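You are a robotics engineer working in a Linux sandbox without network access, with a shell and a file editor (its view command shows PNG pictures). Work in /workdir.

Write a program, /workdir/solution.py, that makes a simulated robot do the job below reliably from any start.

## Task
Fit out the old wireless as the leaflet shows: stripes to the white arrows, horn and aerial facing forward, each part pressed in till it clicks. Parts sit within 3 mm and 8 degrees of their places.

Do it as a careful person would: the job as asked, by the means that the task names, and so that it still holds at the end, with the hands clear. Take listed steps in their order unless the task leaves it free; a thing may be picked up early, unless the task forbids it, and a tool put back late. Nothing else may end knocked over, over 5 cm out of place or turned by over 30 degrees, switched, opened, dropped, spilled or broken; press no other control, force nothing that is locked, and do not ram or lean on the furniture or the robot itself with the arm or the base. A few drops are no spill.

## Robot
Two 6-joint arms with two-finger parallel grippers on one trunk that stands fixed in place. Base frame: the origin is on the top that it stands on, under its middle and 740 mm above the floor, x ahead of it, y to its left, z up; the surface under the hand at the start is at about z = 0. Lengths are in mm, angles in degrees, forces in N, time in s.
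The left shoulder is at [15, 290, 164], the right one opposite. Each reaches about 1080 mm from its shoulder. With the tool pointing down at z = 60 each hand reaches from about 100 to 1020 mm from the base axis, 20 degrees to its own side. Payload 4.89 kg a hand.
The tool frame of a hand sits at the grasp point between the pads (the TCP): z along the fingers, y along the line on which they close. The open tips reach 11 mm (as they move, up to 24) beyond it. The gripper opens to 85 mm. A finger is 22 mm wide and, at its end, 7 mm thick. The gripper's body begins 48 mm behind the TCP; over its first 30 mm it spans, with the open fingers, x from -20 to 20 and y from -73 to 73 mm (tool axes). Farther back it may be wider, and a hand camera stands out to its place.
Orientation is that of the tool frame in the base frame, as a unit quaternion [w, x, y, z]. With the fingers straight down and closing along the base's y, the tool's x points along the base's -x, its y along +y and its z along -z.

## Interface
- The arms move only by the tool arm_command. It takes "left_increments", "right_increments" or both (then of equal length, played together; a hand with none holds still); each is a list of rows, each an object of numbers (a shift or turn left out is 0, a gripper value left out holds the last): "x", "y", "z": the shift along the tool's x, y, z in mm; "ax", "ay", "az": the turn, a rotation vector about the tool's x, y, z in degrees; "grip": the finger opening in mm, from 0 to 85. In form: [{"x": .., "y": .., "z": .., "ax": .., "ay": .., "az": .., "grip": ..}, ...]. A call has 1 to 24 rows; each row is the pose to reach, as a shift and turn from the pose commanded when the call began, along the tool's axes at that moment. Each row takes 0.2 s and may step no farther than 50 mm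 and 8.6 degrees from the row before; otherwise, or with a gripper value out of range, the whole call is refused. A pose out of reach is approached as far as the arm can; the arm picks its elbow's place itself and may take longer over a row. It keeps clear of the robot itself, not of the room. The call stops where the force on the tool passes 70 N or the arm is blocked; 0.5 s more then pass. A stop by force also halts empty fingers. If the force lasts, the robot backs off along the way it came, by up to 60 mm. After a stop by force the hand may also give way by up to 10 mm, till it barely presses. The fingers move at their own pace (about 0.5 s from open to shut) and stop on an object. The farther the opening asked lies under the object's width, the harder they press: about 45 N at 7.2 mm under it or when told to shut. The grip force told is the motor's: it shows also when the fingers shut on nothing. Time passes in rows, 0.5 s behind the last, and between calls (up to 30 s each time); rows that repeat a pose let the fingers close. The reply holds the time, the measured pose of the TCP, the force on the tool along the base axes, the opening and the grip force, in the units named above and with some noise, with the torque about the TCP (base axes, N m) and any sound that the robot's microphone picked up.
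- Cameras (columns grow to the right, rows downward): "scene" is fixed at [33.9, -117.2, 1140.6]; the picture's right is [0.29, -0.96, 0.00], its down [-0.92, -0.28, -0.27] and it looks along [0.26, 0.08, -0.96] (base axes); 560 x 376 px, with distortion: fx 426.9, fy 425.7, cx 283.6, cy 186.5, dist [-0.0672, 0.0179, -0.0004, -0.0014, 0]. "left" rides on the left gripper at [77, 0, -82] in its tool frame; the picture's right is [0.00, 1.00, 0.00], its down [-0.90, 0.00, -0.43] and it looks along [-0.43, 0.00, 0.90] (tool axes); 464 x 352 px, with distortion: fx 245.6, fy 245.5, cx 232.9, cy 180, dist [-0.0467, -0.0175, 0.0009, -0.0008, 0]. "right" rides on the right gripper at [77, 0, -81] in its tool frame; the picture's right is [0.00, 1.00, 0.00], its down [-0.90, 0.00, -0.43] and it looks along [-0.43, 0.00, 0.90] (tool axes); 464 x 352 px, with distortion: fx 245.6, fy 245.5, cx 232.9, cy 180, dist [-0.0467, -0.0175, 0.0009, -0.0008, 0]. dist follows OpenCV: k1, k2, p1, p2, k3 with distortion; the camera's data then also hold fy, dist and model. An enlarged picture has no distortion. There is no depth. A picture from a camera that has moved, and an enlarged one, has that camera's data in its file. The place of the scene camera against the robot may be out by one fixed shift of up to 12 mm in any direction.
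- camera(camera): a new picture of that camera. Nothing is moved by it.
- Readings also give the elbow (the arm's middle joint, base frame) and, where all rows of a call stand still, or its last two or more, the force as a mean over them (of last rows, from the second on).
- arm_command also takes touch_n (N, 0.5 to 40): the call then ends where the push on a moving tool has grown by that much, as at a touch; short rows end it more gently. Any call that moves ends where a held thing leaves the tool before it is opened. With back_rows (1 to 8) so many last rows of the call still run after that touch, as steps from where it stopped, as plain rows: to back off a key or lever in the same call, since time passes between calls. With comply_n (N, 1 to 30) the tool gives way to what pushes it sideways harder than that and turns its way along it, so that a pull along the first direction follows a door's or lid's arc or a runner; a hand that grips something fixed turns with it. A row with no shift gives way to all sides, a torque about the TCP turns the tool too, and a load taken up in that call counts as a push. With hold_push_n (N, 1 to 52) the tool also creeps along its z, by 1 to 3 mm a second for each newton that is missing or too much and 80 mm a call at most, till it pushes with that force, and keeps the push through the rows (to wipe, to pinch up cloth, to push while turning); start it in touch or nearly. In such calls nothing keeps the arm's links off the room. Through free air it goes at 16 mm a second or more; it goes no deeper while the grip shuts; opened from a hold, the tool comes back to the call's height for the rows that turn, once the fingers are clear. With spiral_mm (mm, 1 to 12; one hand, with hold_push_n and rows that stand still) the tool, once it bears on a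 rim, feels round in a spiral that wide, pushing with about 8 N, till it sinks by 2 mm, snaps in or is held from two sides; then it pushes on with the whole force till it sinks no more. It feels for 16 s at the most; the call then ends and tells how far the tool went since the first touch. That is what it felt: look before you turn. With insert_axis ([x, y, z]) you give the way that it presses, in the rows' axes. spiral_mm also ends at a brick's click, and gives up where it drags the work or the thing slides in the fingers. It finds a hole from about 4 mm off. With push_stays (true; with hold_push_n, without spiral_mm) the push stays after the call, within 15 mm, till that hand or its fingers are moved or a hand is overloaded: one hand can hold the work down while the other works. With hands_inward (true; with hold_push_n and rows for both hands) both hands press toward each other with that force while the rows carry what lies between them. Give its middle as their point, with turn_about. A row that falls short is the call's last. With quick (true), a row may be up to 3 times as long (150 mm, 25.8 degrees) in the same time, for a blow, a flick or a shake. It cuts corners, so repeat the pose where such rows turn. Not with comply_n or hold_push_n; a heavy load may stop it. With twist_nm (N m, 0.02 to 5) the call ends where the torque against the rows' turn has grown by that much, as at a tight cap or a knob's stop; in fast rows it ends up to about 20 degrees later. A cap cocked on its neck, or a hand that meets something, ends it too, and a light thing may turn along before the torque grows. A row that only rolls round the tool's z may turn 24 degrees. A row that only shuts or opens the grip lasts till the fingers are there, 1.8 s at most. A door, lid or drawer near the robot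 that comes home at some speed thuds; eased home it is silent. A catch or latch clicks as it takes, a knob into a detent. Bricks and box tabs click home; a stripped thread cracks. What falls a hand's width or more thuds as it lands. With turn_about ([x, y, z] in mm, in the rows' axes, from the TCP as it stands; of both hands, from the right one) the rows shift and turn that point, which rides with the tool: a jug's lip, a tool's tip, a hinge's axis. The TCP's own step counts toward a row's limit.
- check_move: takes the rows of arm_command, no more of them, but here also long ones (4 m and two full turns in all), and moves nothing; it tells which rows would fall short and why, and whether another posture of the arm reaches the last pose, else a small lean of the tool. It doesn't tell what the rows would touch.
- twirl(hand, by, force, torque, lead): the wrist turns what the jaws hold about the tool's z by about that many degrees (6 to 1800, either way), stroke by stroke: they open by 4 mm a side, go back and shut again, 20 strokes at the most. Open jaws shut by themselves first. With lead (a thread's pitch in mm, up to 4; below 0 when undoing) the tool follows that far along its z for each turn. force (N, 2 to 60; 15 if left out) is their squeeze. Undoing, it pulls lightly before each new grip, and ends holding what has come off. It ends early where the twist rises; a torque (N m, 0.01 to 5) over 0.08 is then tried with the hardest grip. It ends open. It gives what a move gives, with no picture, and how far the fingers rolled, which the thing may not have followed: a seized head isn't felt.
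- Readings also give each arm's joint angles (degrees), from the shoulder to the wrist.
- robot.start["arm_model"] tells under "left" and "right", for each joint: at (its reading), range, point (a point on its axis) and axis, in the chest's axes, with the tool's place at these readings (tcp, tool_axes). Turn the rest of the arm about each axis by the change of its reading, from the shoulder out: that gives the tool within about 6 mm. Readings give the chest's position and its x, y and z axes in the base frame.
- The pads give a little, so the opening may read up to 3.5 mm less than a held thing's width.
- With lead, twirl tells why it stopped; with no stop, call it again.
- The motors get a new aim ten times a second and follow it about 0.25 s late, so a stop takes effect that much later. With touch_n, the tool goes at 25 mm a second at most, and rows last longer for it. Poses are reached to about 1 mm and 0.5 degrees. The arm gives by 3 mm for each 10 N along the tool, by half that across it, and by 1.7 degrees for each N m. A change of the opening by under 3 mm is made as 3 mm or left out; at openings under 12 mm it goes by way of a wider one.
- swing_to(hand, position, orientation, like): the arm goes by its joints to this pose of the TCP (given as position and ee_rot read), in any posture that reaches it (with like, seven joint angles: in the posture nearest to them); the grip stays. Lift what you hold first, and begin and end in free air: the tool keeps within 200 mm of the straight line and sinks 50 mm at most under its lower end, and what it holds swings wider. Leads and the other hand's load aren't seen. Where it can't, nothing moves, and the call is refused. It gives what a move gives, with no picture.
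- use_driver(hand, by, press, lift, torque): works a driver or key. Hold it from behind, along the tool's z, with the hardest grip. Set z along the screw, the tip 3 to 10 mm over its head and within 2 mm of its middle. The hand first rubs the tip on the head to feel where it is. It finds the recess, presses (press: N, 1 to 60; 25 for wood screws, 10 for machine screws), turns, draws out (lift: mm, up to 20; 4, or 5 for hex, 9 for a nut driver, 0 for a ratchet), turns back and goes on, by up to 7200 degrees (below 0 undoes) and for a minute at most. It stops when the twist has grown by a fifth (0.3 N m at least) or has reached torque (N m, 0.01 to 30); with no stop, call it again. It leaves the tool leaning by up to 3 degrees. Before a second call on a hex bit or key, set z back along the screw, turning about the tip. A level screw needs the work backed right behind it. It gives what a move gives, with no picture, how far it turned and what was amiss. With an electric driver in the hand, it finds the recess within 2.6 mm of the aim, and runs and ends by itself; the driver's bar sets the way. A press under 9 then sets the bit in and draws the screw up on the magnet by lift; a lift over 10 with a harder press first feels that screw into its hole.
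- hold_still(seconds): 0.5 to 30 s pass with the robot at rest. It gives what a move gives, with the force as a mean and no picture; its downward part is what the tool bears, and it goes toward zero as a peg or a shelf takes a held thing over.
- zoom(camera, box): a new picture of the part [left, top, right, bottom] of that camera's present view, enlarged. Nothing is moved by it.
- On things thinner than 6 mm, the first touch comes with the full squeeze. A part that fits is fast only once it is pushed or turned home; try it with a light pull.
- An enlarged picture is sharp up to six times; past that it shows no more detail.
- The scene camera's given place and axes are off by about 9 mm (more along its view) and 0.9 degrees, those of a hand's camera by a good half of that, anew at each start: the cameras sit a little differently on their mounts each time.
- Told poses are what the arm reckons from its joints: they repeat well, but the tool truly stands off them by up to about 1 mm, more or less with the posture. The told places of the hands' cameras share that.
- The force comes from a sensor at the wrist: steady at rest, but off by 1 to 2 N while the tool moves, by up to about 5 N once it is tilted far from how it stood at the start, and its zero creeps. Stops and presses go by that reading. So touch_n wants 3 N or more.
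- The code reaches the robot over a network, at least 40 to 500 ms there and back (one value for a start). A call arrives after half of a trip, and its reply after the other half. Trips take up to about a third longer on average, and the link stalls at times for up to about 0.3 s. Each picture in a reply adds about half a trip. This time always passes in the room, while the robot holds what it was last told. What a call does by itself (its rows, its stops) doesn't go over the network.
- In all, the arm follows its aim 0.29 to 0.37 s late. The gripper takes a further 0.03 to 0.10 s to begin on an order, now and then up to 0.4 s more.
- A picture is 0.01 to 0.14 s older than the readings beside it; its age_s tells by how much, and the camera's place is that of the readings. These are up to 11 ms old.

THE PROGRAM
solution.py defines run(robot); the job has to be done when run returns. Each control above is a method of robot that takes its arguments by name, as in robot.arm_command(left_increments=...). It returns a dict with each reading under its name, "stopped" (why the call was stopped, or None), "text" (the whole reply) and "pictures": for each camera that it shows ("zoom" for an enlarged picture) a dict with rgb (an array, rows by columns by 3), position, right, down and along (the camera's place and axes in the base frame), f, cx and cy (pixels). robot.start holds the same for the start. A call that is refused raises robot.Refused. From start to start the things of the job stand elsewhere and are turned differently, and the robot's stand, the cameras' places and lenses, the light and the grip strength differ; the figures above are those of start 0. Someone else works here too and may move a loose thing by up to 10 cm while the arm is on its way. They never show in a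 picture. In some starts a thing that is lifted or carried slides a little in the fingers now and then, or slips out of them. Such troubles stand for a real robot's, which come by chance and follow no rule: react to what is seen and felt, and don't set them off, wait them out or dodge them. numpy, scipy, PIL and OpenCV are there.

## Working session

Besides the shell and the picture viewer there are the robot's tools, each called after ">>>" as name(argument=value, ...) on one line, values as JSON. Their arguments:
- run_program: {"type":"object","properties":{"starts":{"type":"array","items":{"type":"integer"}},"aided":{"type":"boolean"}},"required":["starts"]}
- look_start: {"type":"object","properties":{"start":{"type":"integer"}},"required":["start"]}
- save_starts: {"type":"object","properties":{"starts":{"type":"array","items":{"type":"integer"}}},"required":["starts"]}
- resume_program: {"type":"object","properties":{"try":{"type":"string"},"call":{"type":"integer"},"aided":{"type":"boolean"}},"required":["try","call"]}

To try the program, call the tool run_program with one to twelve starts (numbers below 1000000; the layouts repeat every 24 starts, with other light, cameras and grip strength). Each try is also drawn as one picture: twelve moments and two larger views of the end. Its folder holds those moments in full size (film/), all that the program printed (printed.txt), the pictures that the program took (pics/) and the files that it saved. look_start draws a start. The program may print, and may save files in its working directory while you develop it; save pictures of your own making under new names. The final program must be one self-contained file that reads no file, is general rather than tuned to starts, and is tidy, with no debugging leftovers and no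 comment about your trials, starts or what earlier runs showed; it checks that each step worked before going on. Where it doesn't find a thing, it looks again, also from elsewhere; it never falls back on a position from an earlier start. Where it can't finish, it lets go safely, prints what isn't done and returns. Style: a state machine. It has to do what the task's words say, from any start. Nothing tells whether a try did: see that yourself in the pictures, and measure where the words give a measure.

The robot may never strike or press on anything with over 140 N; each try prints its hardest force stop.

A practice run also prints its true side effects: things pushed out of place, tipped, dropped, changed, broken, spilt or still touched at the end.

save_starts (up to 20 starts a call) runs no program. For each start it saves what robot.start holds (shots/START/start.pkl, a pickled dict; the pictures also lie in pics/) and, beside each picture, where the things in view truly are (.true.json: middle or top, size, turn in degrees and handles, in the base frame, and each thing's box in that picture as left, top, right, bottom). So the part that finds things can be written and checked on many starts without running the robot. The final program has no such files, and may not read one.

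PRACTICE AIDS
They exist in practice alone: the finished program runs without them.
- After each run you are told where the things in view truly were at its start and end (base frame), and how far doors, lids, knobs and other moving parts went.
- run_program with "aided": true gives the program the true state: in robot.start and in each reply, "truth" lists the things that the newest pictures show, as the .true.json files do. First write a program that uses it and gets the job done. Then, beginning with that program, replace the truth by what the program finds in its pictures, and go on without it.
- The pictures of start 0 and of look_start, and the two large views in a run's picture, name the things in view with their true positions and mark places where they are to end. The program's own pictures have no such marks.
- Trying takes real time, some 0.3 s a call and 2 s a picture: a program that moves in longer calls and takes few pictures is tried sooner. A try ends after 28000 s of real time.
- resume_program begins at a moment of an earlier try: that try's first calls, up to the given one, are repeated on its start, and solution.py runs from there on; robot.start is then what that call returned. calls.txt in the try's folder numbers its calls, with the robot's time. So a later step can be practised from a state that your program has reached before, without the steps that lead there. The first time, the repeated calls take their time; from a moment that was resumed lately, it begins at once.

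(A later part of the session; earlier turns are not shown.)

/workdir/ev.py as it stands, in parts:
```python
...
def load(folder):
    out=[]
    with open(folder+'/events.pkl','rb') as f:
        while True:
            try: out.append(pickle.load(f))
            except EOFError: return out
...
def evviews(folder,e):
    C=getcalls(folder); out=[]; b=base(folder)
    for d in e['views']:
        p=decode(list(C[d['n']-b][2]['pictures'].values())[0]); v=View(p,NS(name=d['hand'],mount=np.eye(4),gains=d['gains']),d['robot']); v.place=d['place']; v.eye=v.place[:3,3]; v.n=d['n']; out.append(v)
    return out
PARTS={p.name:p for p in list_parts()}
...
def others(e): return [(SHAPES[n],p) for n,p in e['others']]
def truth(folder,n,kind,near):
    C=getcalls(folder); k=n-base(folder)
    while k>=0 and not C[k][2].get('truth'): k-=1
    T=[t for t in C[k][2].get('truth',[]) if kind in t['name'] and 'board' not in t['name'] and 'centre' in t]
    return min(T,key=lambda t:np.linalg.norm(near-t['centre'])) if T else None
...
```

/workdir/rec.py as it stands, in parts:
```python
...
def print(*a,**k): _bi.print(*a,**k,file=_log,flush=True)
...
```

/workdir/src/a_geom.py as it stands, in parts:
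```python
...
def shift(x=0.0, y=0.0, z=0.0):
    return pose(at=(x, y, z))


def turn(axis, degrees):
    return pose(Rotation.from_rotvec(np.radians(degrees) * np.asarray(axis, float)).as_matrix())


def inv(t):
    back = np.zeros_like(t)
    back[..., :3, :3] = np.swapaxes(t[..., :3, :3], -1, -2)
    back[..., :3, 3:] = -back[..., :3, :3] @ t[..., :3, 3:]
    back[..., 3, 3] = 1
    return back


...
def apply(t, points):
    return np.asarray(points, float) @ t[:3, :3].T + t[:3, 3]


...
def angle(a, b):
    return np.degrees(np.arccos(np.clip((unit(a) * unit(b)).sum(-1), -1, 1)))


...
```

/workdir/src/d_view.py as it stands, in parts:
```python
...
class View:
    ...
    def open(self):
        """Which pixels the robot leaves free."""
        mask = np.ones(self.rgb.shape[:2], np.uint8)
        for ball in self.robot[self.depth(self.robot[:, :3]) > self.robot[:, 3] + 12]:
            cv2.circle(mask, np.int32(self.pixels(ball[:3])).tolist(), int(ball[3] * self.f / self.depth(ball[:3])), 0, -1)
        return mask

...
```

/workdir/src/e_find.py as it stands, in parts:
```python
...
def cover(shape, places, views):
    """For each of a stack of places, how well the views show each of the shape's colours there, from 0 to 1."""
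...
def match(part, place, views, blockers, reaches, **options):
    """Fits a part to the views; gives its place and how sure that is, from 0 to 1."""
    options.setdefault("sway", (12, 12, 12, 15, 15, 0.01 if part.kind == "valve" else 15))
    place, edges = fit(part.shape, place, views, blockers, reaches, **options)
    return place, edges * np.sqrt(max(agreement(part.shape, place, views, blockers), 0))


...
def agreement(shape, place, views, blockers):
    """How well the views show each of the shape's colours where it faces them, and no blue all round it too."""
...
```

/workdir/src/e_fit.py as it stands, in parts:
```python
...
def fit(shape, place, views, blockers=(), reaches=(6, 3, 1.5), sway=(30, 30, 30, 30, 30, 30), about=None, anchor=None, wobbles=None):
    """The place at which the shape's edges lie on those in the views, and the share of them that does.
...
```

```bash
cd /workdir; sed -n 165,262p runs/017_start10/log.txt | cut -c1-160; sed -n 72,125p runs/017_start3/log.txt | cut -c1-160
```

```text
   [474] check q0.37 d[-0.5  0.8  1.4] r[ 0.8 -2.8  0.9] err[-0.6  0.1 -0.1] tilt 0/0 yaw 87/88
[474 1169s] EXAMINE green coil
   [480] study green coil q0.65 at [ 330. -175.   59.] err[-0.  -0.5  1.4] tilt 1/0 yaw -90/-90
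[480 1184s] PICK left site 0 depth 10 cost 0.5 lean 1 open 28 w 20.7
   [487] last look d[-0.9 -0.4  0.7] r[ 0.2 -0.1  0. ] err[-0.5  0.5  2. ] tilt 1/0 yaw -90/-90
   [492] track 1v q0.41  d[-0.1  1.3 -0.3] r[ 2.3 -1.7  1.1] err[0.5 0.1 1.7] tilt 4/0 yaw -89/-90
[492 1211s] CARRY left site 0 depth 10 cost 0.6 lean 3 open 20 w 14.8
   [495] set True [ 0.1 -0.3  0.2] 0.04
   [497] set True [ 0.1  0.  -0.2] -0.01
   [502] track 2v q0.64  d[ 5.9  0.1 -3.4] r[ -0.8 -30.    0.9] err[-1.7  6.8  1.6] tilt 30/4 yaw 88/86
[502 1229s] CARRY left site 0 depth 17 cost 1.0 lean 31 open 20 w 14.8
   [507] set True [ 0.2 -0.  -0.2] -0.02
   [511] track 2v q0.50  d[-0.3 -0.1  0.9] r[0.1 4.3 0.1] err[ 0.4 -7.  -0.9] tilt 4/34 yaw -92/-94
[511 1253s] PRESS 
     [513] stop:  touch [[-1.2, 0.0, 1.3]]
   [513] height 10.5 off [ 0.3 -0.1] w 14.8
   [513] height 10.5 off [ 0.3 -0.1] w 14.8
     [514] the left tool went since the first touch: [3.1, 0.9, -0.4]
   [514] height 10.1 off [-0.9  3.1] w 14.8
   [514] height 10.1 off [-0.9  3.1] w 14.8
green coil: it did not go into its socket
[514 1275s] RECOVER 
[517 1280s] SCRUTINISE 
   [524] track 2v q0.68  d[-6.9  0.4  0.3] r[ 0.4 30.8  1.4] err[-0.5  1.6  0.3] tilt 6/7 yaw 3/0
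[524 1296s] CARRY left site 0 depth 16 cost 2.5 lean 4 open 20 w 14.8
   [527] set True [-0.5 -0.   0.5] 0.04
   [529] set True [ 0.4 -0.   0.1] 0.01
   [534] track 2v q0.65  d[4.  0.2 1.8] r[ -0.2 -24.9  -1.4] err[-2.   4.7  1.4] tilt 25/2 yaw 86/84
[534 1310s] CARRY left site 0 depth 16 cost 2.7 lean 21 open 20 w 14.8
   [538] set True [-0.  -0.1 -0.5] -0.06
   [543] track 2v q0.52  d[-0.5 -0.7  0.3] r[-0.1  6.9  0.4] err[ 1.1 -4.4  0.2] tilt 7/24 yaw -92/-94
[543 1333s] CARRY left site 0 depth 15 cost 1.6 lean 14 open 20 w 14.8
   [545] set True [-0.3  0.  -0.3] 0.01
   [548] track 2v q0.53  d[-1.2 -0.1 -0.4] r[ 0.1  4.4 -0.2] err[ 0.8 -3.   0.1] tilt 5/17 yaw -93/-95
[548 1337s] PRESS 
     [550] stop:  touch [[-0.8, 0.4, 0.8]]
   [550] height 13.3 off [-0.  -0.2] w 14.8
   [550] height 13.3 off [-0.  -0.2] w 14.8
     [551] the left tool went since the first touch: [-0.1, 0.4, 0.0]
   [551] height 13.3 off [ 0.2 -0.1] w 14.8
   [551] height 13.3 off [ 0.2 -0.1] w 14.8
green coil: it did not go into its socket
[551 1360s] RECOVER 
[554 1365s] SCRUTINISE 
   [561] track 2v q0.73  d[-3.  -0.1 -0.7] r[-0.4 13.6  0.3] err[-0.3  1.1 -0.5] tilt 26/28 yaw 9/7
[561 1378s] CARRY left site 0 depth 16 cost 2.5 lean 4 open 20 w 14.8
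   [563] set True [ 0.  -0.2  0.5] 0.06
   [565] set True [-0.   0.4  0.2] -0.09
   [570] track 2v q0.65  d[5.6 0.6 2.6] r[  0.4 -28.9  -0.8] err[-1.4  6.3  1.8] tilt 29/2 yaw 87/85
[570 1392s] CARRY left site 0 depth 16 cost 3.8 lean 25 open 20 w 14.8
   [575] set True [ 0.2 -0.1 -0.5] 0.04
   [580] track 2v q0.49  d[ 0.6 -0.3  0.5] r[ 0.1 -0.1  0.5] err[ 0.9 -7.  -0.8] tilt 0/28 yaw -92/-95
[580 1418s] PRESS 
     [582] stop:  touch [[-0.3, 0.4, 1.3]]
   [582] height 11.0 off [ 1.1 -0.4] w 14.8
   [582] height 11.0 off [ 1.1 -0.4] w 14.8
     [583] the left tool went since the first touch: [2.4, -0.7, -0.4]
   [583] height 10.6 off [1.1 3.3] w 14.8
   [583] height 10.6 off [1.1 3.3] w 14.8
green coil: it did not go into its socket
[583 1441s] RECOVER 
[586 1446s] SCRUTINISE 
   [592] track 2v q0.54  d[-1.2 -0.1 -4.8] r[ 0.  -7.9  0.7] err[7.6 1.7 3.5] tilt 43/5 yaw 2/0
[592 1460s] CARRY left site 0 depth 22 cost 5.0 lean 33 open 20 w 14.8
   [594] set True [ 0.2  0.2 -0.3] -0.03
   [596] set True [-0.  -0.2  0.3] -0.01
   [600] track 2v q0.49  d[-2.2 -0.1  1.3] r[-0.1 11.5 -1.2] err[ 0.4 -6.1 -1.4] tilt 12/39 yaw -94/-96
[600 1473s] CARRY left site 0 depth 20 cost 3.7 lean 22 open 20 w 14.8
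   [602] set True [ 0.  -0.3  0.1] 0.02
   [605] track 2v q0.50  d[-2.4 -0.3  0.2] r[ 0.  11.2  0.2] err[ 0.3 -4.2 -0.4] tilt 11/27 yaw -93/-95
[605 1478s] CARRY left site 0 depth 19 cost 3.6 lean 11 open 20 w 14.8
   [607] set True [-0.1  0.2  0.1] 0.03
   [610] track 2v q0.50  d[-0.3  0.3 -0.5] r[ 0.1  1.1 -0.3] err[ 0.7 -3.5 -0.1] tilt 1/16 yaw -93/-95
[610 1485s] PRESS 
     [612] stop:  touch [[-1.0, 0.0, 0.5]]
   [612] height 12.9 off [-0.6 -0.9] w 14.8
   [612] height 12.9 off [-0.6 -0.9] w 14.8
     [613] stop:  it sank and bears again, or is held from two sides [[-0.5, -0.3, 1.0]]
     [613] the left tool went since the first touch: [4.6, 7.3, -4.2]
   [613] height 8.8 off [-3.8  2.8] w 14.8
   [616] height 7.6 off [-2.4  3.3] w 14.8
green coil: it did not go into its socket
[616 1509s] RECOVER 
[619 1514s] SCRUTINISE 
   [625] track 2v q0.79  d[-4.8  0.3  1.2] r[-0.4 16.3  0.9] err[-1.2  1.5 -0.1] tilt 24/25 yaw 8/6
[625 1527s] CARRY left site 0 depth 19 cost 5.5 lean 7 open 20 w 14.8
   [627] set True [-0.5  0.2  0.4] -0.06
   [629] set True [ 0.5 -0.1  0.1] 0.04
   [633] track 2v q0.60  d[-0.8  0.3  0.3] r[ 0.2  1.7 -0.8] err[-2.  -0.9  0.7] tilt 2/1 yaw 86/85
[633 1540s] PRESS 
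     [635] stop:  touch [[-0.2, 0.7, 0.3]]
   [635] height 12.2 off [-0.2 -0.6] w 14.8
   [635] height 12.2 off [-0.2 -0.6] w 14.8
     [636] stop:  it sank and bears again, or is held from two sides [[-0.1, -0.1, 0.6]]
     [636] the left tool went since the first touch: [-1.5, 0.6, -12.2]
     [636] heard: snap
   [639] check q0.48 d[-0.4  1.   0.9] r[ 0.9 -0.5 -0.6] err[-0.3 -0.3  0.3] tilt 0/0 yaw 87/86
[639 1555s] EXAMINE large knob
[244 592s] SEEK radio valve
   [255] study radio valve q0.51 at [346. 190.  13.] err[ 0.2 -0.1 -2.5] tilt 87/85 yaw -134/-93
   [255] find radio valve [346. 190.  13.]
[255 621s] EXAMINE radio valve
   [259] study radio valve q0.50 at [347. 190.  14.] err[ 0.5 -0.4 -2.1] tilt 86/85 yaw -140/-93
   [259] stripe doubt 0 views 2 elev 59
[259 631s] PUSH 
[259 631s] MAKE_ROOM 
radio valve: the fingers have no room round it
[259 631s] RECOVER 
[260 641s] EXAMINE radio valve
   [264] study radio valve q0.50 at [346. 190.  14.] err[ 0.3 -0.4 -2.4] tilt 86/85 yaw -118/-93
   [264] stripe doubt 0 views 2 elev 60
[264 649s] PUSH 
[264 649s] MAKE_ROOM 
radio valve: the fingers have no room round it
[264 649s] RECOVER 
[265 658s] EXAMINE radio valve
   [269] study radio valve q0.53 at [346. 190.  14.] err[-0.3  0.1 -1.8] tilt 86/85 yaw -94/-93
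   [269] stripe doubt 0 views 2 elev 58
[269 666s] PUSH 
[269 666s] MAKE_ROOM 
radio valve: the fingers have no room round it
[269 666s] RECOVER 
[270 674s] EXAMINE radio valve
   [274] study radio valve q0.50 at [347. 190.  14.] err[ 0.6 -0.1 -2.3] tilt 85/85 yaw -93/-93
   [274] stripe doubt 0 views 2 elev 58
[274 681s] PUSH 
[274 681s] MAKE_ROOM 
radio valve: the fingers have no room round it
[274 681s] RECOVER 
[275 690s] EXAMINE radio valve
   [279] study radio valve q0.55 at [346. 190.  15.] err[-0.   0.  -1.3] tilt 86/85 yaw -94/-93
   [279] stripe doubt 0 views 2 elev 59
[279 697s] PICK right site 2 depth 19 cost 7.9 lean 24 open 32 w 11.7
   [283] last look d[-0.1  0.   0.8] r[ 1.3 -1.2  0. ] err[ 0.7  0.  -1.2] tilt 85/85 yaw -93/-93
   [288] track 1v q0.48 doubt 15 d[0.2 0.1 0.1] r[0.2 0.3 0. ] err[ 0.8  0.1 -0.4] tilt 85/86 yaw -93/-93
[288 719s] HAND_OVER left site 0 depth 5 cost 0.5 lean 0 open 46 w 26.1
   [296] track 2v q0.59 doubt 15 d[-0.7 -0.1  1.1] r[-0.8 -0.1  0.1] err[-0.7  0.1 -0.2] tilt 67/68 yaw 141/145
   [303] track 1v q0.54 doubt 15 d[ 0.3 -0.3 -0.3] r[-0.4 -0.3 -0. ] err[-0.9  1.2  0.2] tilt 67/68 yaw 142/145
[303 753s] CARRY left site 0 depth 6 cost 0.5 lean 1 open 40 w 34.3
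   [306] set True [ 0.7  0.4 -0.1] -0.02
   [308] set True [-0.3 -0.4  0. ] -0.0
   [313] track 2v q0.55 doubt 15 d[-0.7  0.7 -0.7] r[0.5 0.8 0.2] err[ 0.5  0.9 -0.1] tilt 1/1 yaw 11/12
   [316] track 3v q0.58 doubt 0 d[ 0.1  0.2 -0. ] r[-0.1  0.   1.2] err[ 0.4  1.1 -0.2] tilt 1/1 yaw 12/12
[316 777s] PRESS 
     [318] stop:  touch [[0.2, -0.3, -3.3]]
   [318] height 6.4 off [-0.3  0.5] w 34.3
   [318] height 6.4 off [-0.3  0.5] w 34.3
   [318] height 6.4 off [-0.3  0.5] w 34.3
     [319] heard: snap
   [323] check q0.32 d[-0.   0.2  0.1] r[ 0.2 -0.3  0. ] err[ 0.1  1.2 -0.4] tilt 0/0 yaw 10/11
   [327] study radio valve q0.44 at [312. 122. 109.] err[-1.2  1.8 -0.3] tilt 1/0 yaw 10/11
   [327] check q0.44 d[-1.   0.4  0.2] r[0.1 0.2 0. ] err[ 0.1  1.2 -0.4] tilt 0/0 yaw 10/11
```

```bash
cd /workdir; export OMP_NUM_THREADS=1 OPENBLAS_NUM_THREADS=1; python ev.py 017_start10 492 502 511 534 543
```

```text
(no output)
```

View /workdir/o.png

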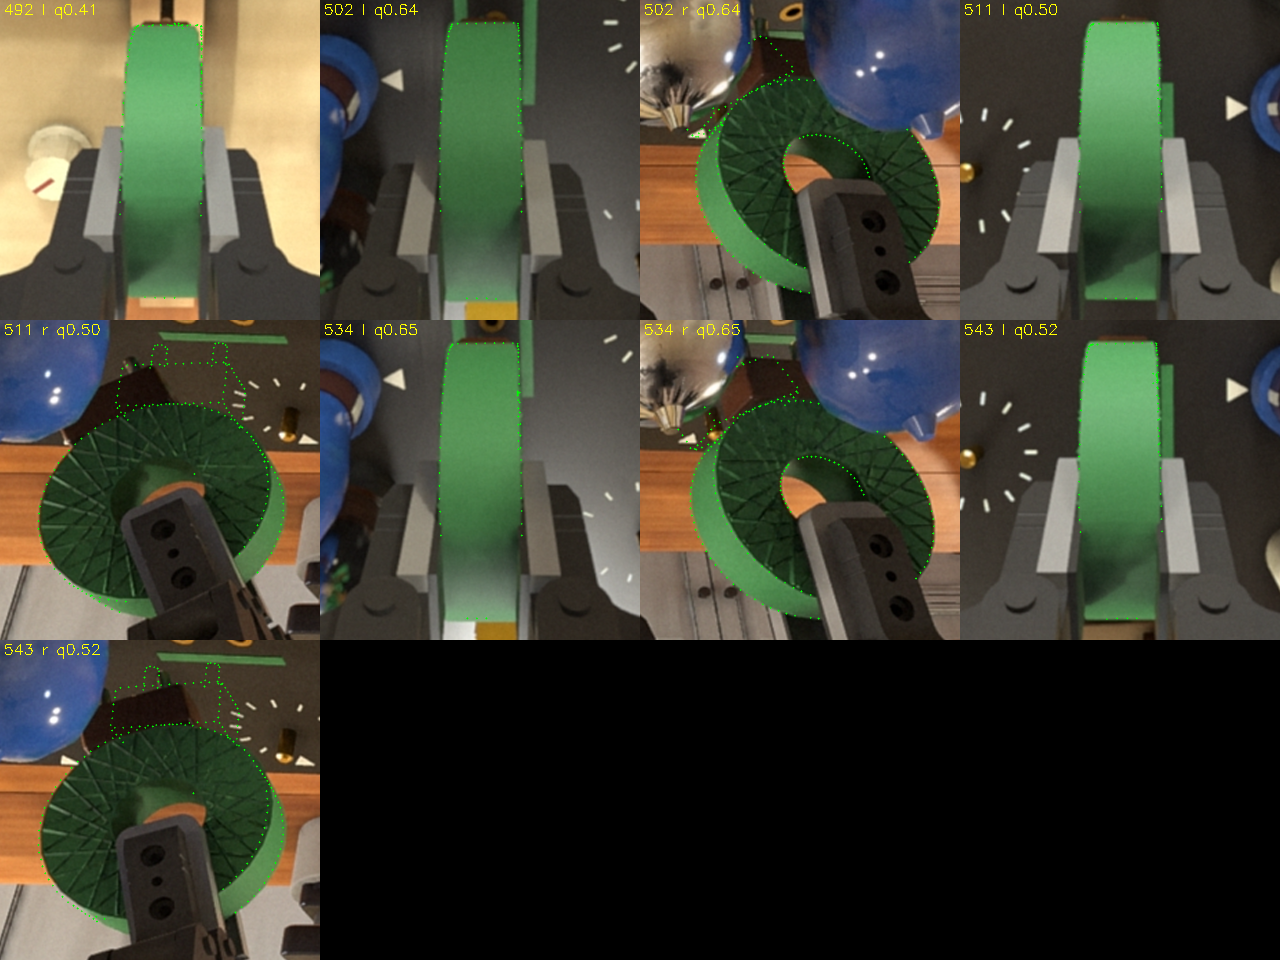

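```bash
cd /workdir; sed -n 1,120p src/e_find.py; cat src/d_view.py; sed -n 1,80p rec.py | cut -c1-260
```

```text
# ---------------------------------------------------------------- finding things

TABLE = ((110, -580), (730, 600))


def gather(views, grid, response, mask=lambda view: view.open):
    """The mean of a response computed from each view, over the views that see each grid point, and their number."""
    points = grid.reshape(-1, 3)
    total, count = np.zeros((2, len(points)), np.float32)
    for view in views:
        values, weights = response(view), mask(view)
        for first in range(0, len(points), 100000):
            pixels = view.pixels(points[first:first + 100000])
            seen = np.flatnonzero(view.shows(pixels))
            cells = view.at(pixels[seen])
            total[first + seen] += values[cells] * weights[cells]
            count[first + seen] += weights[cells]
    return (total / (count + 0.5)).reshape(grid.shape[:-1]), count.reshape(grid.shape[:-1])


def spot_keys(views, key, low, high, known):
    """Points within a box where the views agree on a patch of the key's colour and size, best first.

    A very small patch is a line on a pale ground. What shows where known things are counts for little."""
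    colour, _, radius = key
    step = 3.0 if radius < 8 else 5.0
    grid = np.stack([level_grid(low, high, z, step) for z in np.arange(low[2], high[2], 1.5 * step)]).astype(np.float32)

    def response(view):
        size, odds = radius * view.f / (view.eye[2] - 40), view.chance(colour)
        if radius > 18:
            odds = cv2.morphologyEx(odds, cv2.MORPH_CLOSE, np.ones((int(1.3 * size) | 1,) * 2))
        patch, around = cv2.GaussianBlur(odds, (0, 0), 0.6 * size), (int(6 * size) | 1,) * 2
        if radius < 8:
            pale = cv2.GaussianBlur(view.chance("cream", "board", "wood") + odds, (0, 0), size)
            return 1.5 * (patch - 2 * cv2.blur(odds, around)) * np.clip(2.5 * pale - 1.2, 0, 1)
        return patch - 0.8 * cv2.blur(odds, around)

    score = gather(views, grid, response, lambda view: 0.2 * view.open + 0.8 * view.beside(known))[0]
    peaks = (score == ndimage.maximum_filter(score, (9, *[int(2.2 * max(radius, 8) / step) | 1] * 2))) & (score > 0.03)
    return grid[peaks][np.argsort(-score[peaks])].astype(float)


def cover(shape, places, views):
    """For each of a stack of places, how well the views show each of the shape's colours there, from 0 to 1."""
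    points, colours, firsts, sights, weights = shape.looks
    points = np.float32(points @ places[:, :3, :3].transpose(0, 2, 1) + places[:, None, :3, 3])
    found, whole = 0.0, 1e-6
    for view in views:
        pixels = view.pixels(points)
        weight = weights[(np.einsum("nji,nj->ni", places[:, :3, :3], view.eye - points[:, 0]) @ sights.T).argmax(1)]
        seen = view.shows(pixels) * view.open[view.at(pixels)]
        found += np.add.reduceat(weight * np.where(seen, np.minimum(view.share(pixels, colours) / 0.6, 1), 0.25), firsts, 1)
        whole += np.add.reduceat(weight, firsts, 1)
    say = np.sqrt(whole)
    return np.exp((say * np.log(found / whole + 0.08)).sum(1) / say.sum(1)) - 0.08 - np.maximum(-points[..., 2].min(1) - 3, 0) / 30


def improve(shape, key, places, views, dice, spreads):
    """Random search from a stack of places for the best cover; gives the better ones with their scores."""
    _, key_at, radius = key
    places = places @ shift(*key_at)
    for spread in spreads:
        jitter = dice.normal(0, spread, (len(places), 12, 6)) * ([0.35 * radius + 2] * 3 + [0.14] * 3)
        jitter[:, 0] = 0
        tries = np.repeat(places[:, None], 12, 1)
        tries[..., :3, :3] = Rotation.from_rotvec(jitter[..., 3:].reshape(-1, 3)).as_matrix().reshape(-1, 12, 3, 3) @ tries[..., :3, :3]
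        tries[..., :3, 3] += jitter[..., :3]
        scores = cover(shape, tries.reshape(-1, 4, 4) @ shift(*-np.array(key_at)), views).reshape(-1, 12)
        best = np.argsort(-scores.max(1))[:10]
        places, scores = tries[best, scores[best].argmax(1)], scores[best].max(1)
    return places @ shift(*-np.array(key_at)), scores


def showing(views, point, count=4):
    """The views that show a point best."""
    def rating(view):
        pixel = view.pixels(point)
        return np.minimum(pixel, view.size - pixel).min() * max(view.depth(point), 0) / view.f * view.open[view.at(pixel)]

    return [view for view in sorted(views, key=rating, reverse=True)[:count] if rating(view) > 3]


def match(part, place, views, blockers, reaches, **options):
    """Fits a part to the views; gives its place and how sure that is, from 0 to 1."""
    options.setdefault("sway", (12, 12, 12, 15, 15, 0.01 if part.kind == "valve" else 15))
    place, edges = fit(part.shape, place, views, blockers, reaches, **options)
    return place, edges * np.sqrt(max(agreement(part.shape, place, views, blockers), 0))


def rematch(part, place, views, blockers, reaches, **options):
    """Like match, but a large part that suits the views poorly is also tried turned about its foot."""
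    place, quality = match(part, place, views, blockers, reaches, **options)
    for yaws in (range(0, 360, 24), range(12, 360, 24)) if part.shape.reach > 55 else ():
        if 0.1 < quality < 0.6:
            fits = [match(part, place @ turn(Z, yaw), views, blockers, (14, 10, 6, 4), **options) for yaw in yaws]
            fits = [match(part, at, views, blockers, (8, 5, 3, 2, 1.5), **options) for at, _ in sorted(fits, key=lambda f: -f[1])[:3]]
            place, quality = max([(place, quality), *fits], key=lambda f: f[1])
    return place, quality


def agreement(shape, place, views, blockers):
    """How well the views show each of the shape's colours where it faces them, and no blue all round it too."""
    points, normals = apply(place, shape.skin_at), shape.skin_normal @ place[:3, :3].T
    found, whole, beside = np.zeros(len(COLOURS)), np.zeros(len(COLOURS)), [np.zeros(8)]
    for view in views:
        facing = (unit(view.eye - points) * normals).sum(1)
        i = np.flatnonzero(facing > 0.3)
        i = i[unhidden(view, points[i], [(shape, place), *blockers])]
        weight, share = facing[i] ** 3 * shape.skin_area[i], view.share(view.pixels(points[i]), shape.skin_colour[i])
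        found += np.bincount(shape.skin_colour[i], weight * np.minimum(share / 0.4, 1), len(COLOURS))
        whole += np.bincount(shape.skin_colour[i], weight, len(COLOURS))
        i = np.flatnonzero((np.abs(facing) < 0.25) & (shape.skin_colour == COLOURS.index("blue")))
        beside.append(np.minimum(view.share(view.pixels(points[i] + 6 * normals[i]), shape.skin_colour[i]) / 0.4, 1))
    weight, apart = np.minimum(whole, 40 * len(views)), np.clip((0.8 - np.concatenate(beside).mean()) / 0.45, 0.1, 1)
    return apart * np.exp(weight @ np.log(found / (whole + 1e-6) + 0.02) / weight.sum()) if weight.sum() else 0.0




# ---------------------------------------------------------------- pictures

class View:
    """A hand camera's picture, free of distortion, with the camera's corrected place."""

    def __init__(self, picture, hand, robot):
        self.hand, self.robot, self.corrected = hand, robot, False
        self.rgb, self.f = picture["rgb"], float(picture["f"])
        self.centre = np.array([picture["cx"], picture["cy"]]) - 0.5
        if picture.get("dist") is not None:
            lens = np.array([[self.f, 0, self.centre[0]], [0, picture["fy"], self.centre[1]], [0, 0, 1]])
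            self.rgb = cv2.undistort(self.rgb, lens, np.asarray(picture["dist"], float))
        self.told = frame(picture["along"], picture["down"], picture["position"])
        self.set_mount(hand.mount)
        self.size = np.array(self.rgb.shape[1::-1])
        self.tone = np.log(cv2.GaussianBlur(self.rgb * hand.gains, (0, 0), 0.7) + 24)

    def set_mount(self, mount):
        self.place = self.told @ mount
        self.eye = self.place[:3, 3]

    def correct(self, change):
        self.place, self.corrected = change @ self.place, True
        self.eye = self.place[:3, 3]

    def wobble(self, hand):
        """How far the view may be off as against this hand."""
        return 0.15 if self.hand is hand else 0.6 if self.corrected else 2.0

    @cached_property
    def odds(self):
        """For each pixel, the chance in 255 that it shows each material."""
        red, green, blue = np.moveaxis(self.tone, -1, 0)
        odds = np.empty(red.shape + (len(PALETTE),), np.float32)
        for k, (u0, w0, b0, du, dw, db, common) in enumerate(PALETTE.values()):
            b = ((red + green + blue) / 3 - b0) / db
            u, w = (red - green - u0) / du + 0.5 * b, (green - blue - w0) / dw + 0.4 * b
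            odds[..., k] = common / (du * dw * db) * (1 + (b * b + 1.3 * u * u + 1.8 * (w - 0.6 * u) ** 2) / 6) ** -4.5
        odds /= odds.sum(-1, keepdims=True)
        # Thin red lines on a pale ground blur into it, and show only against their surroundings.
        ground = cv2.morphologyEx(self.tone, cv2.MORPH_CLOSE, np.ones((9, 9)))
        dip = ground - self.tone
        streak = np.clip((dip[..., 1] - dip[..., 0] - 0.08) / 0.14, 0, 1) * (dip[..., 2] < 1.25 * dip[..., 1]) * (ground[..., 0] - ground[..., 1] < 0.14)
        glare = np.clip((self.rgb.min(-1) - 200.0) / 30, 0, 1) * (self.rgb.max(-1) > 247)
        for colour, least in (("red", streak), ("cream", glare)):
            odds[..., COLOURS.index(colour)] = np.maximum(odds[..., COLOURS.index(colour)], least)
        return np.rint(255 * odds).astype(np.uint8)

    def chance(self, *colours):
        return self.odds[..., [COLOURS.index(colour) for colour in colours]].sum(-1, np.float32) / 255

    @cached_property
    def open(self):
        """Which pixels the robot leaves free."""
        mask = np.ones(self.rgb.shape[:2], np.uint8)
        for ball in self.robot[self.depth(self.robot[:, :3]) > self.robot[:, 3] + 12]:
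            cv2.circle(mask, np.int32(self.pixels(ball[:3])).tolist(), int(ball[3] * self.f / self.depth(ball[:3])), 0, -1)
        return mask

    def beside(self, things):
        """Which pixels the robot and these things leave free."""
        mask = self.open.copy()
        for thing in things:
            if thing.place is not None and self.depth(thing.middle) > 60:
                corners = apply(thing.place, 1.1 * thing.shape.corners - 0.1 * thing.shape.middle)
                cv2.fillConvexPoly(mask, cv2.convexHull(np.int32(self.pixels(corners[self.depth(corners) > 20]))), 0)
        return mask

    def at(self, pixels):
        cells = np.clip(np.rint(pixels), 0, self.size - 1).astype(int)
        return cells[..., 1], cells[..., 0]

    def share(self, pixels, colours):
        """How much each pixel looks like its colour; in the shade some materials pass for others."""
        cells = self.at(pixels)
        return np.where(colours > 0, (self.odds[(*cells, colours)] + 0.2 * self.odds[(*cells, SHADED[colours])] * (SHADED[colours] > 0)) / 255, 0.4)

    def depth(self, points):
        return (points - self.eye) @ self.place[:3, 2]

    def pixels(self, points):
        local = (points - self.eye) @ self.place[:3, :3]
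        return local[..., :2] / np.maximum(local[..., 2:], 1.0) * self.f + self.centre

    def rays(self, pixels):
        flat = (np.asarray(pixels, float) - self.centre) / self.f
        return unit(flat @ self.place[:3, :2].T + self.place[:3, 2])

    def on_level(self, pixels, z):
        rays = self.rays(pixels)
        return self.eye + rays * (z - self.eye[2]) / np.minimum(rays[..., 2:], -0.02)

    def shows(self, pixels, rim=2):
        return ((pixels >= rim) & (pixels <= self.size - 1 - rim)).all(-1)


def sample(image, pixels):
    """Values of an image at a grid (rows, columns, 2) of sub-pixel places."""
    pixels = np.asarray(pixels, np.float32)
    if not pixels.size:
        return np.zeros(pixels.shape[:-1] + image.shape[2:], image.dtype)
    return cv2.remap(image, pixels[..., 0], pixels[..., 1], cv2.INTER_LINEAR, borderMode=cv2.BORDER_REPLICATE)


def behind_balls(balls, points, eye):
    """Which points lie behind any of these balls as seen from the eye."""
    centres, rays = balls[:, :3] - eye, points - eye
    lengths = np.linalg.norm(rays, axis=1, keepdims=True)
    along = (rays / lengths) @ centres.T
    return (((centres * centres).sum(1) - along ** 2 < balls[:, 3] ** 2) & (along > balls[:, 3] + 10) & (along < lengths)).any(1)


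def unhidden(view, points, blockers):
    free = view.shows(view.pixels(points)) & ~behind_balls(view.robot, points, view.eye)
    for shape, place in blockers:
        free[free] = ~shape.hides(place, points[free], view.eye)
    return free


def outline(view, shape, place, blockers=()):
    """The shape's visible edge points, with outward normals in the picture, lengths, colours and kinds."""
    eye = apply(inv(place), view.eye)
    facing = np.einsum("nki,ni->nk", shape.edge_faces, unit(eye - shape.edge_at))
    rim = (facing > 0).sum(1) == 1
    i = np.flatnonzero(rim | (shape.edge_sharp & (facing > 0.12).all(1)))
    points = apply(place, shape.edge_at[i])
    free = unhidden(view, points, [(shape, place), *blockers])
    i, points = i[free], points[free]
    pixels = view.pixels(points)
    way = view.pixels(points + shape.edge_way[i] @ place[:3, :3].T) - pixels
    normals = unit(way[:, ::-1] * (1, -1))
    inner = view.pixels(points + shape.edge_sides[i, facing[i].argmax(1)] @ place[:3, :3].T) - pixels
    normals *= np.where((inner * normals).sum(1) > 0, -1, 1)[:, None]
    return points, normals, np.linalg.norm(way, axis=1) * view.depth(points) / view.f, shape.edge_colour[i], rim[i]
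import pickle as _pk, time as _tm, traceback as _tb, base64 as _b64
import builtins as _bi
_log=open('log.txt','w')
def print(*a,**k): _bi.print(*a,**k,file=_log,flush=True)
np.set_printoptions(suppress=True,precision=1,linewidth=200)
class _Rec:
    def __init__(s,robot):
        s._r=robot; s.start=robot.start; s.Refused=robot.Refused; s._f=open('calls.pkl','wb'); s.n=globals().get('RESUME_N',0) if robot.start.get('time_s',0)>1 else 0; s._put('start',{},robot.start); s.t=robot.start.get('time_s',0); s.truth=[]
    def _put(s,name,kw,r):
        r=dict(r); r['pictures']={k:dict(v,rgb=cv2.imencode('.png',v['rgb'])[1].tobytes()) for k,v in r.get('pictures',{}).items()}
        _pk.dump((name,kw,r),s._f); s._f.flush()
    def __getattr__(s,name):
        def call(**kw):
            r=getattr(s._r,name)(**kw); s.n+=1; s.t=r.get('time_s',s.t); s._put(name,kw,r); s.truth=r.get('truth') or s.truth
            st=r.get('stopped')
            if st: print(f'     [{s.n}] stop:',st.split(':',1)[-1].split(';')[0][:110].replace('the force on the tool changed by as much as was asked','touch'),[r[h+'_wrist_force'] for h in('left','right') if h+'_increments' in kw])
            for l in r['text'].split('\n'):
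                if l.startswith('heard') or 'first touch' in l: print(f'     [{s.n}]',l[:200])
            return r
        return call
_ev=open('events.pkl','wb')
def _event(name,part,views,before,after,q):
    _pk.dump(dict(name=name,n=REC.n,part=part.name,before=before,after=after,q=q,others=[(t.name,t.place) for t in FIT.world.things if t.place is not None and t is not part and t.opaque],
        views=[dict(n=v.n,place=v.place,f=v.f,centre=v.centre,robot=v.robot,hand=v.hand.name,gains=v.hand.gains) for v in views]),_ev); _ev.flush()
def _wrap(cls,name):
    def deco(f):
        old=getattr(cls,name); setattr(cls,name,lambda s,*a,**k: f(old,s,*a,**k))
    return deco
def _d(a,b,part):
    m=shift(*part.shape.middle); d=inv(a@m)@b@m; return f"d{d[:3,3]} r{Rotation.from_matrix(d[:3,:3]).as_rotvec(degrees=True)}"
def _true(part,place):
    c=apply(place,part.shape.middle); T=[t for t in REC.truth if part.kind in t['name'] and 'board' not in t['name'] and 'centre' in t]
    if not T: return ''
    t=min(T,key=lambda t:np.linalg.norm(c-t['centre'])); return f"err{c-t['centre']} tilt {angle(place[:3,2],Z):.0f}/{t['tilt']} yaw {heading(place[:3,0]):.0f}/{t['yaw']:.0f}"
@_wrap(Rig,'look')
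def _(old,s,*a,**k): v=old(s,*a,**k); v.n=REC.n; return v
@_wrap(Sight,'study')
def _(old,s,part,place,*a,**k):
    r=old(s,part,place,*a,**k); _event('study',part,s.close_views,place,*r); print(f'   [{REC.n}] study {part.name} q{r[1]:.2f} at',apply(r[0],part.shape.middle).round(),_true(part,r[0])); return r
@_wrap(Sight,'seek_stripe')
def _(old,s,part,place,views,*a,**k):
    r=old(s,part,place,views,*a,**k); _event('stripe',part,views,place,r,part.doubt); print(f'   [{REC.n}] stripe doubt {part.doubt} views {len(views)} elev {90-angle(-r[:3,1],Z):.0f}'); return r
@_wrap(Sight,'find')
def _(old,s,part,*a,**k):
    r=old(s,part,*a,**k); print(f'   [{REC.n}] find {part.name}',part.middle.round() if r else None); return r
@_wrap(Sight,'track')
def _(old,s,hand,views,*a,**k):
    b=hand.tool@hand.hold; q=old(s,hand,views,*a,**k); p=hand.tool@hand.hold; _event('track',hand.load,views,b,p,q)
    print(f'   [{REC.n}] track {len(views)}v q{q:.2f}',f'doubt {hand.load.doubt}' if hand.load.kind=='valve' else '',_d(b,p,hand.load),_true(hand.load,p)); return q
@_wrap(Sight,'follow_set')
def _(old,s,hand):
    b=s.set.place; r=old(s,hand); d=inv(b)@s.set.place; print(f'   [{REC.n}] set',r,d[:3,3],round(heading(d[:3,0]),2)); return r
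@_wrap(Fitter,'last_look')
def _(old,s,hand):
    b=s.part.place; old(s,hand); print(f'   [{REC.n}] last look',_d(b,s.part.place,s.part),_true(s.part,s.part.place))
@_wrap(Fitter,'height')
def _(old,s,hand): r=old(s,hand); print(f'   [{REC.n}] height {r:.1f} off',(inv(s.seat())@hand.tool@hand.hold)[:2,3],'w',hand.width); return r
@_wrap(Sight,'relocate_set')
def _(old,s):
    b=s.set.place; old(s); d=inv(b)@s.set.place; print(f'   [{REC.n}] relocate set',d[:3,3])
_match=match
def match(part,place,views,*a,**k):
    r=_match(part,place,views,*a,**k)
    if part.seat is not None and a[1:2]==((3,1.5),) and 'sway' in k: _event('check',part,views,place,*r); print(f'   [{REC.n}] check q{r[1]:.2f}',_d(place,r[0],part),_true(part,place))
    return r
def _state(F):
    return dict(n=REC.n,things=[(t.place,getattr(t,'seat',None),getattr(t,'traces',None)) for t in F.world.things],hands=[(h.mount,h.gains,h.load and F.parts.index(h.load),h.load and h.load.sites.index(h.site),h.hold) for h in F.rig.hands],
        part=F.part and F.parts.index(F.part),cloth=np.packbits(F.cloths.filled),cloth_at=F.cloths.shape and F.cloths.shape.points.astype(np.int16),doubt=[p.doubt for p in F.parts])
def _more(F,S):
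    if S.get('cloth_at') is not None:
        F.cloths.filled=np.unpackbits(S['cloth'])[:F.cloths.filled.size].reshape(F.cloths.filled.shape)>0; F.cloths.shape=Heap(S['cloth_at'].astype(float),5.0)
    else: F.cloths.place=None
    for p,k in zip(F.parts,S.get('doubt',[])): p.doubt=k
def run(robot):
    global REC,FIT
    REC=_Rec(robot); t0=_tm.process_time(); F=FIT=Fitter(REC); state=F.find_set; states={}
    if 'RESUME' in globals():
        S=_pk.loads(__import__('zlib').decompress(_b64.b64decode(RESUME))); F.leaflet.shape=leaflet_shape(245); state=getattr(F,S['state'])
        for t,(p,seat,tr) in zip(F.world.things,S['things']): t.place,t.seat,t.traces=p,seat,tr
        for h,(m,g,l,si,ho) in zip(F.rig.hands,S['hands']):
```

```bash
cd /workdir; cat > t50.py <<'E'
import re,glob,numpy as np
for f in sorted(glob.glob('runs/01[67]_start*/log.txt')):
    part=None; state=None
    for l in open(f):
        m=re.match(r'\[\d+ \d+s\] (\w+) ?(.*)',l)
        if m:
            state=m[1]
            if m[1]=='EXAMINE': part=m[2].strip()
        m=re.match(r'\s+\[(\d+)\] track (\d)v q([\d.]+).*d\[(.*?)\] r\[(.*?)\] err\[(.*?)\] tilt (\d+)/(\d+)',l)
        if m and int(m[2])>1:
            d,r,e=(np.array(m[k].split(),float) for k in(4,5,6)); dt=abs(int(m[7])-int(m[8]))
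            if dt>4 or np.linalg.norm(e)>3.8 or np.linalg.norm(r)>7 or np.linalg.norm(d)>4: print(f[5:-8],m[1],state,part,m[2],'q',m[3],'d',round(np.linalg.norm(d),1),'r',round(np.linalg.norm(r)),'| err',round(np.linalg.norm(e),1),'dtilt',dt)
E
python t50.py
```

```text
016_start0 111 HAND_OVER radio valve 2 q 0.46 d 3.0 r 7 | err 2.1 dtilt 3
016_start0 644 CARRY yellow coil 2 q 0.56 d 6.6 r 3 | err 1.6 dtilt 1
016_start0 822 HAND_OVER horn 2 q 0.40 d 1.7 r 4 | err 26.0 dtilt 9
016_start0 833 SCRUTINISE horn 2 q 0.25 d 5.1 r 5 | err 24.8 dtilt 6
016_start0 837 SCRUTINISE horn 3 q 0.32 d 4.8 r 6 | err 21.5 dtilt 2
016_start0 842 HAND_OVER horn 2 q 0.38 d 5.0 r 5 | err 18.5 dtilt 2
016_start0 855 SCRUTINISE horn 2 q 0.29 d 2.8 r 2 | err 20.2 dtilt 3
016_start0 859 SCRUTINISE horn 3 q 0.32 d 2.8 r 5 | err 18.3 dtilt 4
016_start0 866 HAND_OVER horn 2 q 0.36 d 0.2 r 2 | err 17.5 dtilt 2
016_start0 878 SCRUTINISE horn 2 q 0.37 d 3.3 r 5 | err 17.4 dtilt 6
016_start0 883 HAND_OVER horn 2 q 0.35 d 3.4 r 3 | err 16.4 dtilt 0
016_start0 893 SCRUTINISE horn 2 q 0.30 d 3.8 r 1 | err 15.9 dtilt 5
016_start0 897 SCRUTINISE horn 3 q 0.28 d 2.1 r 5 | err 14.7 dtilt 7
016_start0 902 HAND_OVER horn 2 q 0.31 d 1.3 r 2 | err 14.1 dtilt 2
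016_start0 912 SCRUTINISE horn 2 q 0.31 d 1.6 r 2 | err 14.4 dtilt 7
016_start0 915 SCRUTINISE horn 3 q 0.27 d 0.3 r 0 | err 14.3 dtilt 8
016_start0 920 HAND_OVER horn 2 q 0.36 d 3.4 r 3 | err 16.2 dtilt 4
016_start0 929 SCRUTINISE horn 2 q 0.31 d 4.4 r 4 | err 20.1 dtilt 5
016_start0 932 SCRUTINISE horn 3 q 0.24 d 1.1 r 1 | err 20.7 dtilt 5
016_start0 938 HAND_OVER horn 2 q 0.34 d 4.2 r 4 | err 18.8 dtilt 1
016_start0 949 SCRUTINISE horn 2 q 0.28 d 3.0 r 4 | err 21.2 dtilt 7
016_start0 952 SCRUTINISE horn 3 q 0.24 d 2.2 r 1 | err 20.8 dtilt 6
016_start0 958 HAND_OVER horn 2 q 0.29 d 2.5 r 3 | err 20.3 dtilt 0
016_start0 968 SCRUTINISE horn 2 q 0.23 d 2.3 r 3 | err 21.0 dtilt 9
016_start0 972 SCRUTINISE horn 3 q 0.24 d 2.6 r 1 | err 20.4 dtilt 9
016_start0 977 HAND_OVER horn 2 q 0.33 d 1.1 r 1 | err 21.6 dtilt 1
016_start0 986 SCRUTINISE horn 2 q 0.26 d 3.6 r 2 | err 23.6 dtilt 8
016_start0 989 SCRUTINISE horn 3 q 0.24 d 2.4 r 2 | err 22.7 dtilt 7
016_start0 994 HAND_OVER horn 2 q 0.38 d 7.1 r 8 | err 28.6 dtilt 9
016_start1 156 HAND_OVER radio valve 2 q 0.44 d 1.5 r 4 | err 2.6 dtilt 5
016_start1 347 HAND_OVER output valve 2 q 0.75 d 48.6 r 97 | err 0.5 dtilt 2
016_start2 578 CARRY horn 2 q 0.70 d 4.7 r 4 | err 1.1 dtilt 0
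016_start4 253 HAND_OVER radio valve 2 q 0.44 d 2.0 r 4 | err 2.6 dtilt 5
016_start7 190 SCRUTINISE radio valve 2 q 0.54 d 10.6 r 28 | err 0.5 dtilt 0
016_start8 386 CARRY yellow coil 2 q 0.62 d 5.3 r 3 | err 1.2 dtilt 1
017_start0 751 HAND_OVER horn 2 q 0.71 d 5.3 r 8 | err 3.2 dtilt 1
017_start10 502 CARRY green coil 2 q 0.64 d 6.8 r 30 | err 7.2 dtilt 26
017_start10 511 CARRY green coil 2 q 0.50 d 1.0 r 4 | err 7.1 dtilt 30
017_start10 524 SCRUTINISE green coil 2 q 0.68 d 6.9 r 31 | err 1.7 dtilt 1
017_start10 534 CARRY green coil 2 q 0.65 d 4.4 r 25 | err 5.3 dtilt 23
017_start10 543 CARRY green coil 2 q 0.52 d 0.9 r 7 | err 4.5 dtilt 17
017_start10 548 CARRY green coil 2 q 0.53 d 1.3 r 4 | err 3.1 dtilt 12
017_start10 561 SCRUTINISE green coil 2 q 0.73 d 3.1 r 14 | err 1.2 dtilt 2
017_start10 570 CARRY green coil 2 q 0.65 d 6.2 r 29 | err 6.7 dtilt 27
017_start10 580 CARRY green coil 2 q 0.49 d 0.8 r 1 | err 7.1 dtilt 28
017_start10 592 SCRUTINISE green coil 2 q 0.54 d 4.9 r 8 | err 8.5 dtilt 38
017_start10 600 CARRY green coil 2 q 0.49 d 2.6 r 12 | err 6.3 dtilt 27
017_start10 605 CARRY green coil 2 q 0.50 d 2.4 r 11 | err 4.2 dtilt 16
017_start10 610 CARRY green coil 2 q 0.50 d 0.7 r 1 | err 3.6 dtilt 15
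017_start10 625 SCRUTINISE green coil 2 q 0.79 d 5.0 r 16 | err 1.9 dtilt 1
017_start10 814 CARRY aerial 2 q 0.46 d 8.0 r 1 | err 1.9 dtilt 0
017_start6 366 HAND_OVER red coil 2 q 0.61 d 0.8 r 3 | err 1.4 dtilt 5
017_start7 213 SCRUTINISE radio valve 2 q 0.55 d 19.4 r 49 | err 1.3 dtilt 0
017_start8 474 CARRY green coil 2 q 0.61 d 4.3 r 4 | err 2.8 dtilt 1
```

```bash
cd /workdir; export OMP_NUM_THREADS=1 OPENBLAS_NUM_THREADS=1; cat > t51.py <<'E'
from ev import *
import sys
f='runs/'+sys.argv[1]; E=[e for e in load(f) if e['name']=='track' and e['n'] in map(int,sys.argv[2:])]
for e in E:
    part=PARTS[e['part']]; views=evviews(f,e); oth=others(e); t=truth(f,e['n'],part.kind,apply(e['after'],part.shape.middle))
    centre=shift(0,0,26+{'red':24,'yellow':28,'green':32}[part.name.split()[0]])
    print(e['n'],'true tilt',t['tilt'],'before',round(angle(e['before'][:3,2],Z)),'after',round(angle(e['after'][:3,2],Z)))
    for a in range(-48,49,8):
        p=e['after']@centre@turn(Y,a)@inv(centre)
        q,edges=fit(part.shape,p,views,oth,(5,3,2,1.5),sway=(4,.8,4,4,4,4),wobbles=[.15,.6]); ag=agreement(part.shape,q,views,oth)
        print('   ',a,'tilt %.0f err %.1f edges %.2f agree %.2f q %.2f cover %.2f'%(angle(q[:3,2],Z),np.linalg.norm(apply(q,part.shape.middle)-t['centre']),edges,ag,edges*ag**.5,cover(part.shape,q[None],views)[0]))
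E
python t51.py 017_start10 502 511 543 592
```

```text
502 true tilt 4 before 0 after 30
    -48 tilt 77 err 16.5 edges 0.65 agree 0.17 q 0.27 cover 0.29
    -40 tilt 70 err 15.2 edges 0.68 agree 0.23 q 0.33 cover 0.39
    -32 tilt 61 err 13.4 edges 0.71 agree 0.37 q 0.43 cover 0.36
    -24 tilt 51 err 11.5 edges 0.75 agree 0.51 q 0.54 cover 0.46
    -16 tilt 45 err 10.3 edges 0.77 agree 0.62 q 0.61 cover 0.53
    -8 tilt 34 err 8.0 edges 0.74 agree 0.67 q 0.61 cover 0.45
    0 tilt 30 err 7.1 edges 0.77 agree 0.69 q 0.64 cover 0.50
    8 tilt 21 err 5.2 edges 0.76 agree 0.57 q 0.57 cover 0.43
    16 tilt 15 err 4.1 edges 0.78 agree 0.60 q 0.60 cover 0.48
    24 tilt 10 err 3.2 edges 0.80 agree 0.60 q 0.62 cover 0.49
    32 tilt 2 err 2.1 edges 0.79 agree 0.51 q 0.56 cover 0.39
    40 tilt 6 err 2.4 edges 0.77 agree 0.56 q 0.57 cover 0.40
    48 tilt 18 err 4.6 edges 0.71 agree 0.52 q 0.51 cover 0.37
511 true tilt 34 before 0 after 4
    -48 tilt 39 err 16.4 edges 0.65 agree 0.46 q 0.44 cover 0.47
    -40 tilt 37 err 15.9 edges 0.65 agree 0.44 q 0.43 cover 0.45
    -32 tilt 26 err 13.8 edges 0.65 agree 0.48 q 0.45 cover 0.46
    -24 tilt 20 err 12.5 edges 0.66 agree 0.53 q 0.48 cover 0.50
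    -16 tilt 15 err 11.4 edges 0.66 agree 0.52 q 0.47 cover 0.47
    -8 tilt 2 err 8.5 edges 0.66 agree 0.55 q 0.49 cover 0.48
    0 tilt 4 err 7.2 edges 0.67 agree 0.54 q 0.49 cover 0.47
    8 tilt 16 err 4.6 edges 0.69 agree 0.59 q 0.53 cover 0.49
    16 tilt 24 err 2.7 edges 0.71 agree 0.60 q 0.55 cover 0.45
    24 tilt 32 err 1.7 edges 0.76 agree 0.58 q 0.58 cover 0.42
    32 tilt 33 err 1.7 edges 0.77 agree 0.57 q 0.58 cover 0.42
    40 tilt 48 err 3.8 edges 0.70 agree 0.59 q 0.54 cover 0.44
    48 tilt 49 err 4.1 edges 0.71 agree 0.57 q 0.53 cover 0.42
543 true tilt 24 before 0 after 7
    -48 tilt 44 err 15.5 edges 0.64 agree 0.39 q 0.40 cover 0.41
    -40 tilt 32 err 13.0 edges 0.62 agree 0.47 q 0.43 cover 0.46
    -32 tilt 26 err 11.9 edges 0.62 agree 0.58 q 0.47 cover 0.51
    -24 tilt 20 err 10.4 edges 0.63 agree 0.54 q 0.47 cover 0.49
    -16 tilt 12 err 8.8 edges 0.66 agree 0.57 q 0.50 cover 0.48
    -8 tilt 1 err 6.3 edges 0.66 agree 0.57 q 0.49 cover 0.46
    0 tilt 12 err 3.5 edges 0.67 agree 0.58 q 0.51 cover 0.52
    8 tilt 23 err 2.0 edges 0.73 agree 0.53 q 0.53 cover 0.43
    16 tilt 23 err 2.0 edges 0.73 agree 0.50 q 0.51 cover 0.43
    24 tilt 23 err 1.9 edges 0.72 agree 0.49 q 0.51 cover 0.43
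    32 tilt 39 err 3.9 edges 0.68 agree 0.56 q 0.51 cover 0.50
    40 tilt 50 err 6.1 edges 0.67 agree 0.54 q 0.49 cover 0.43
    48 tilt 52 err 6.6 edges 0.66 agree 0.53 q 0.48 cover 0.41
592 true tilt 5 before 35 after 43
    -48 tilt 94 err 18.5 edges 0.61 agree 0.26 q 0.31 cover 0.32
    -40 tilt 85 err 17.1 edges 0.62 agree 0.42 q 0.40 cover 0.41
    -32 tilt 74 err 15.0 edges 0.63 agree 0.46 q 0.43 cover 0.42
    -24 tilt 70 err 14.0 edges 0.63 agree 0.55 q 0.47 cover 0.46
    -16 tilt 58 err 11.6 edges 0.66 agree 0.63 q 0.53 cover 0.46
    -8 tilt 51 err 10.5 edges 0.66 agree 0.69 q 0.54 cover 0.51
    0 tilt 43 err 8.6 edges 0.67 agree 0.70 q 0.56 cover 0.49
    8 tilt 28 err 5.4 edges 0.66 agree 0.66 q 0.53 cover 0.53
    16 tilt 23 err 4.4 edges 0.69 agree 0.63 q 0.55 cover 0.51
    24 tilt 18 err 3.3 edges 0.67 agree 0.58 q 0.51 cover 0.51
    32 tilt 4 err 1.4 edges 0.79 agree 0.80 q 0.70 cover 0.56
    40 tilt 4 err 1.4 edges 0.78 agree 0.79 q 0.70 cover 0.56
    48 tilt 6 err 3.3 edges 0.71 agree 0.60 q 0.55 cover 0.52
```

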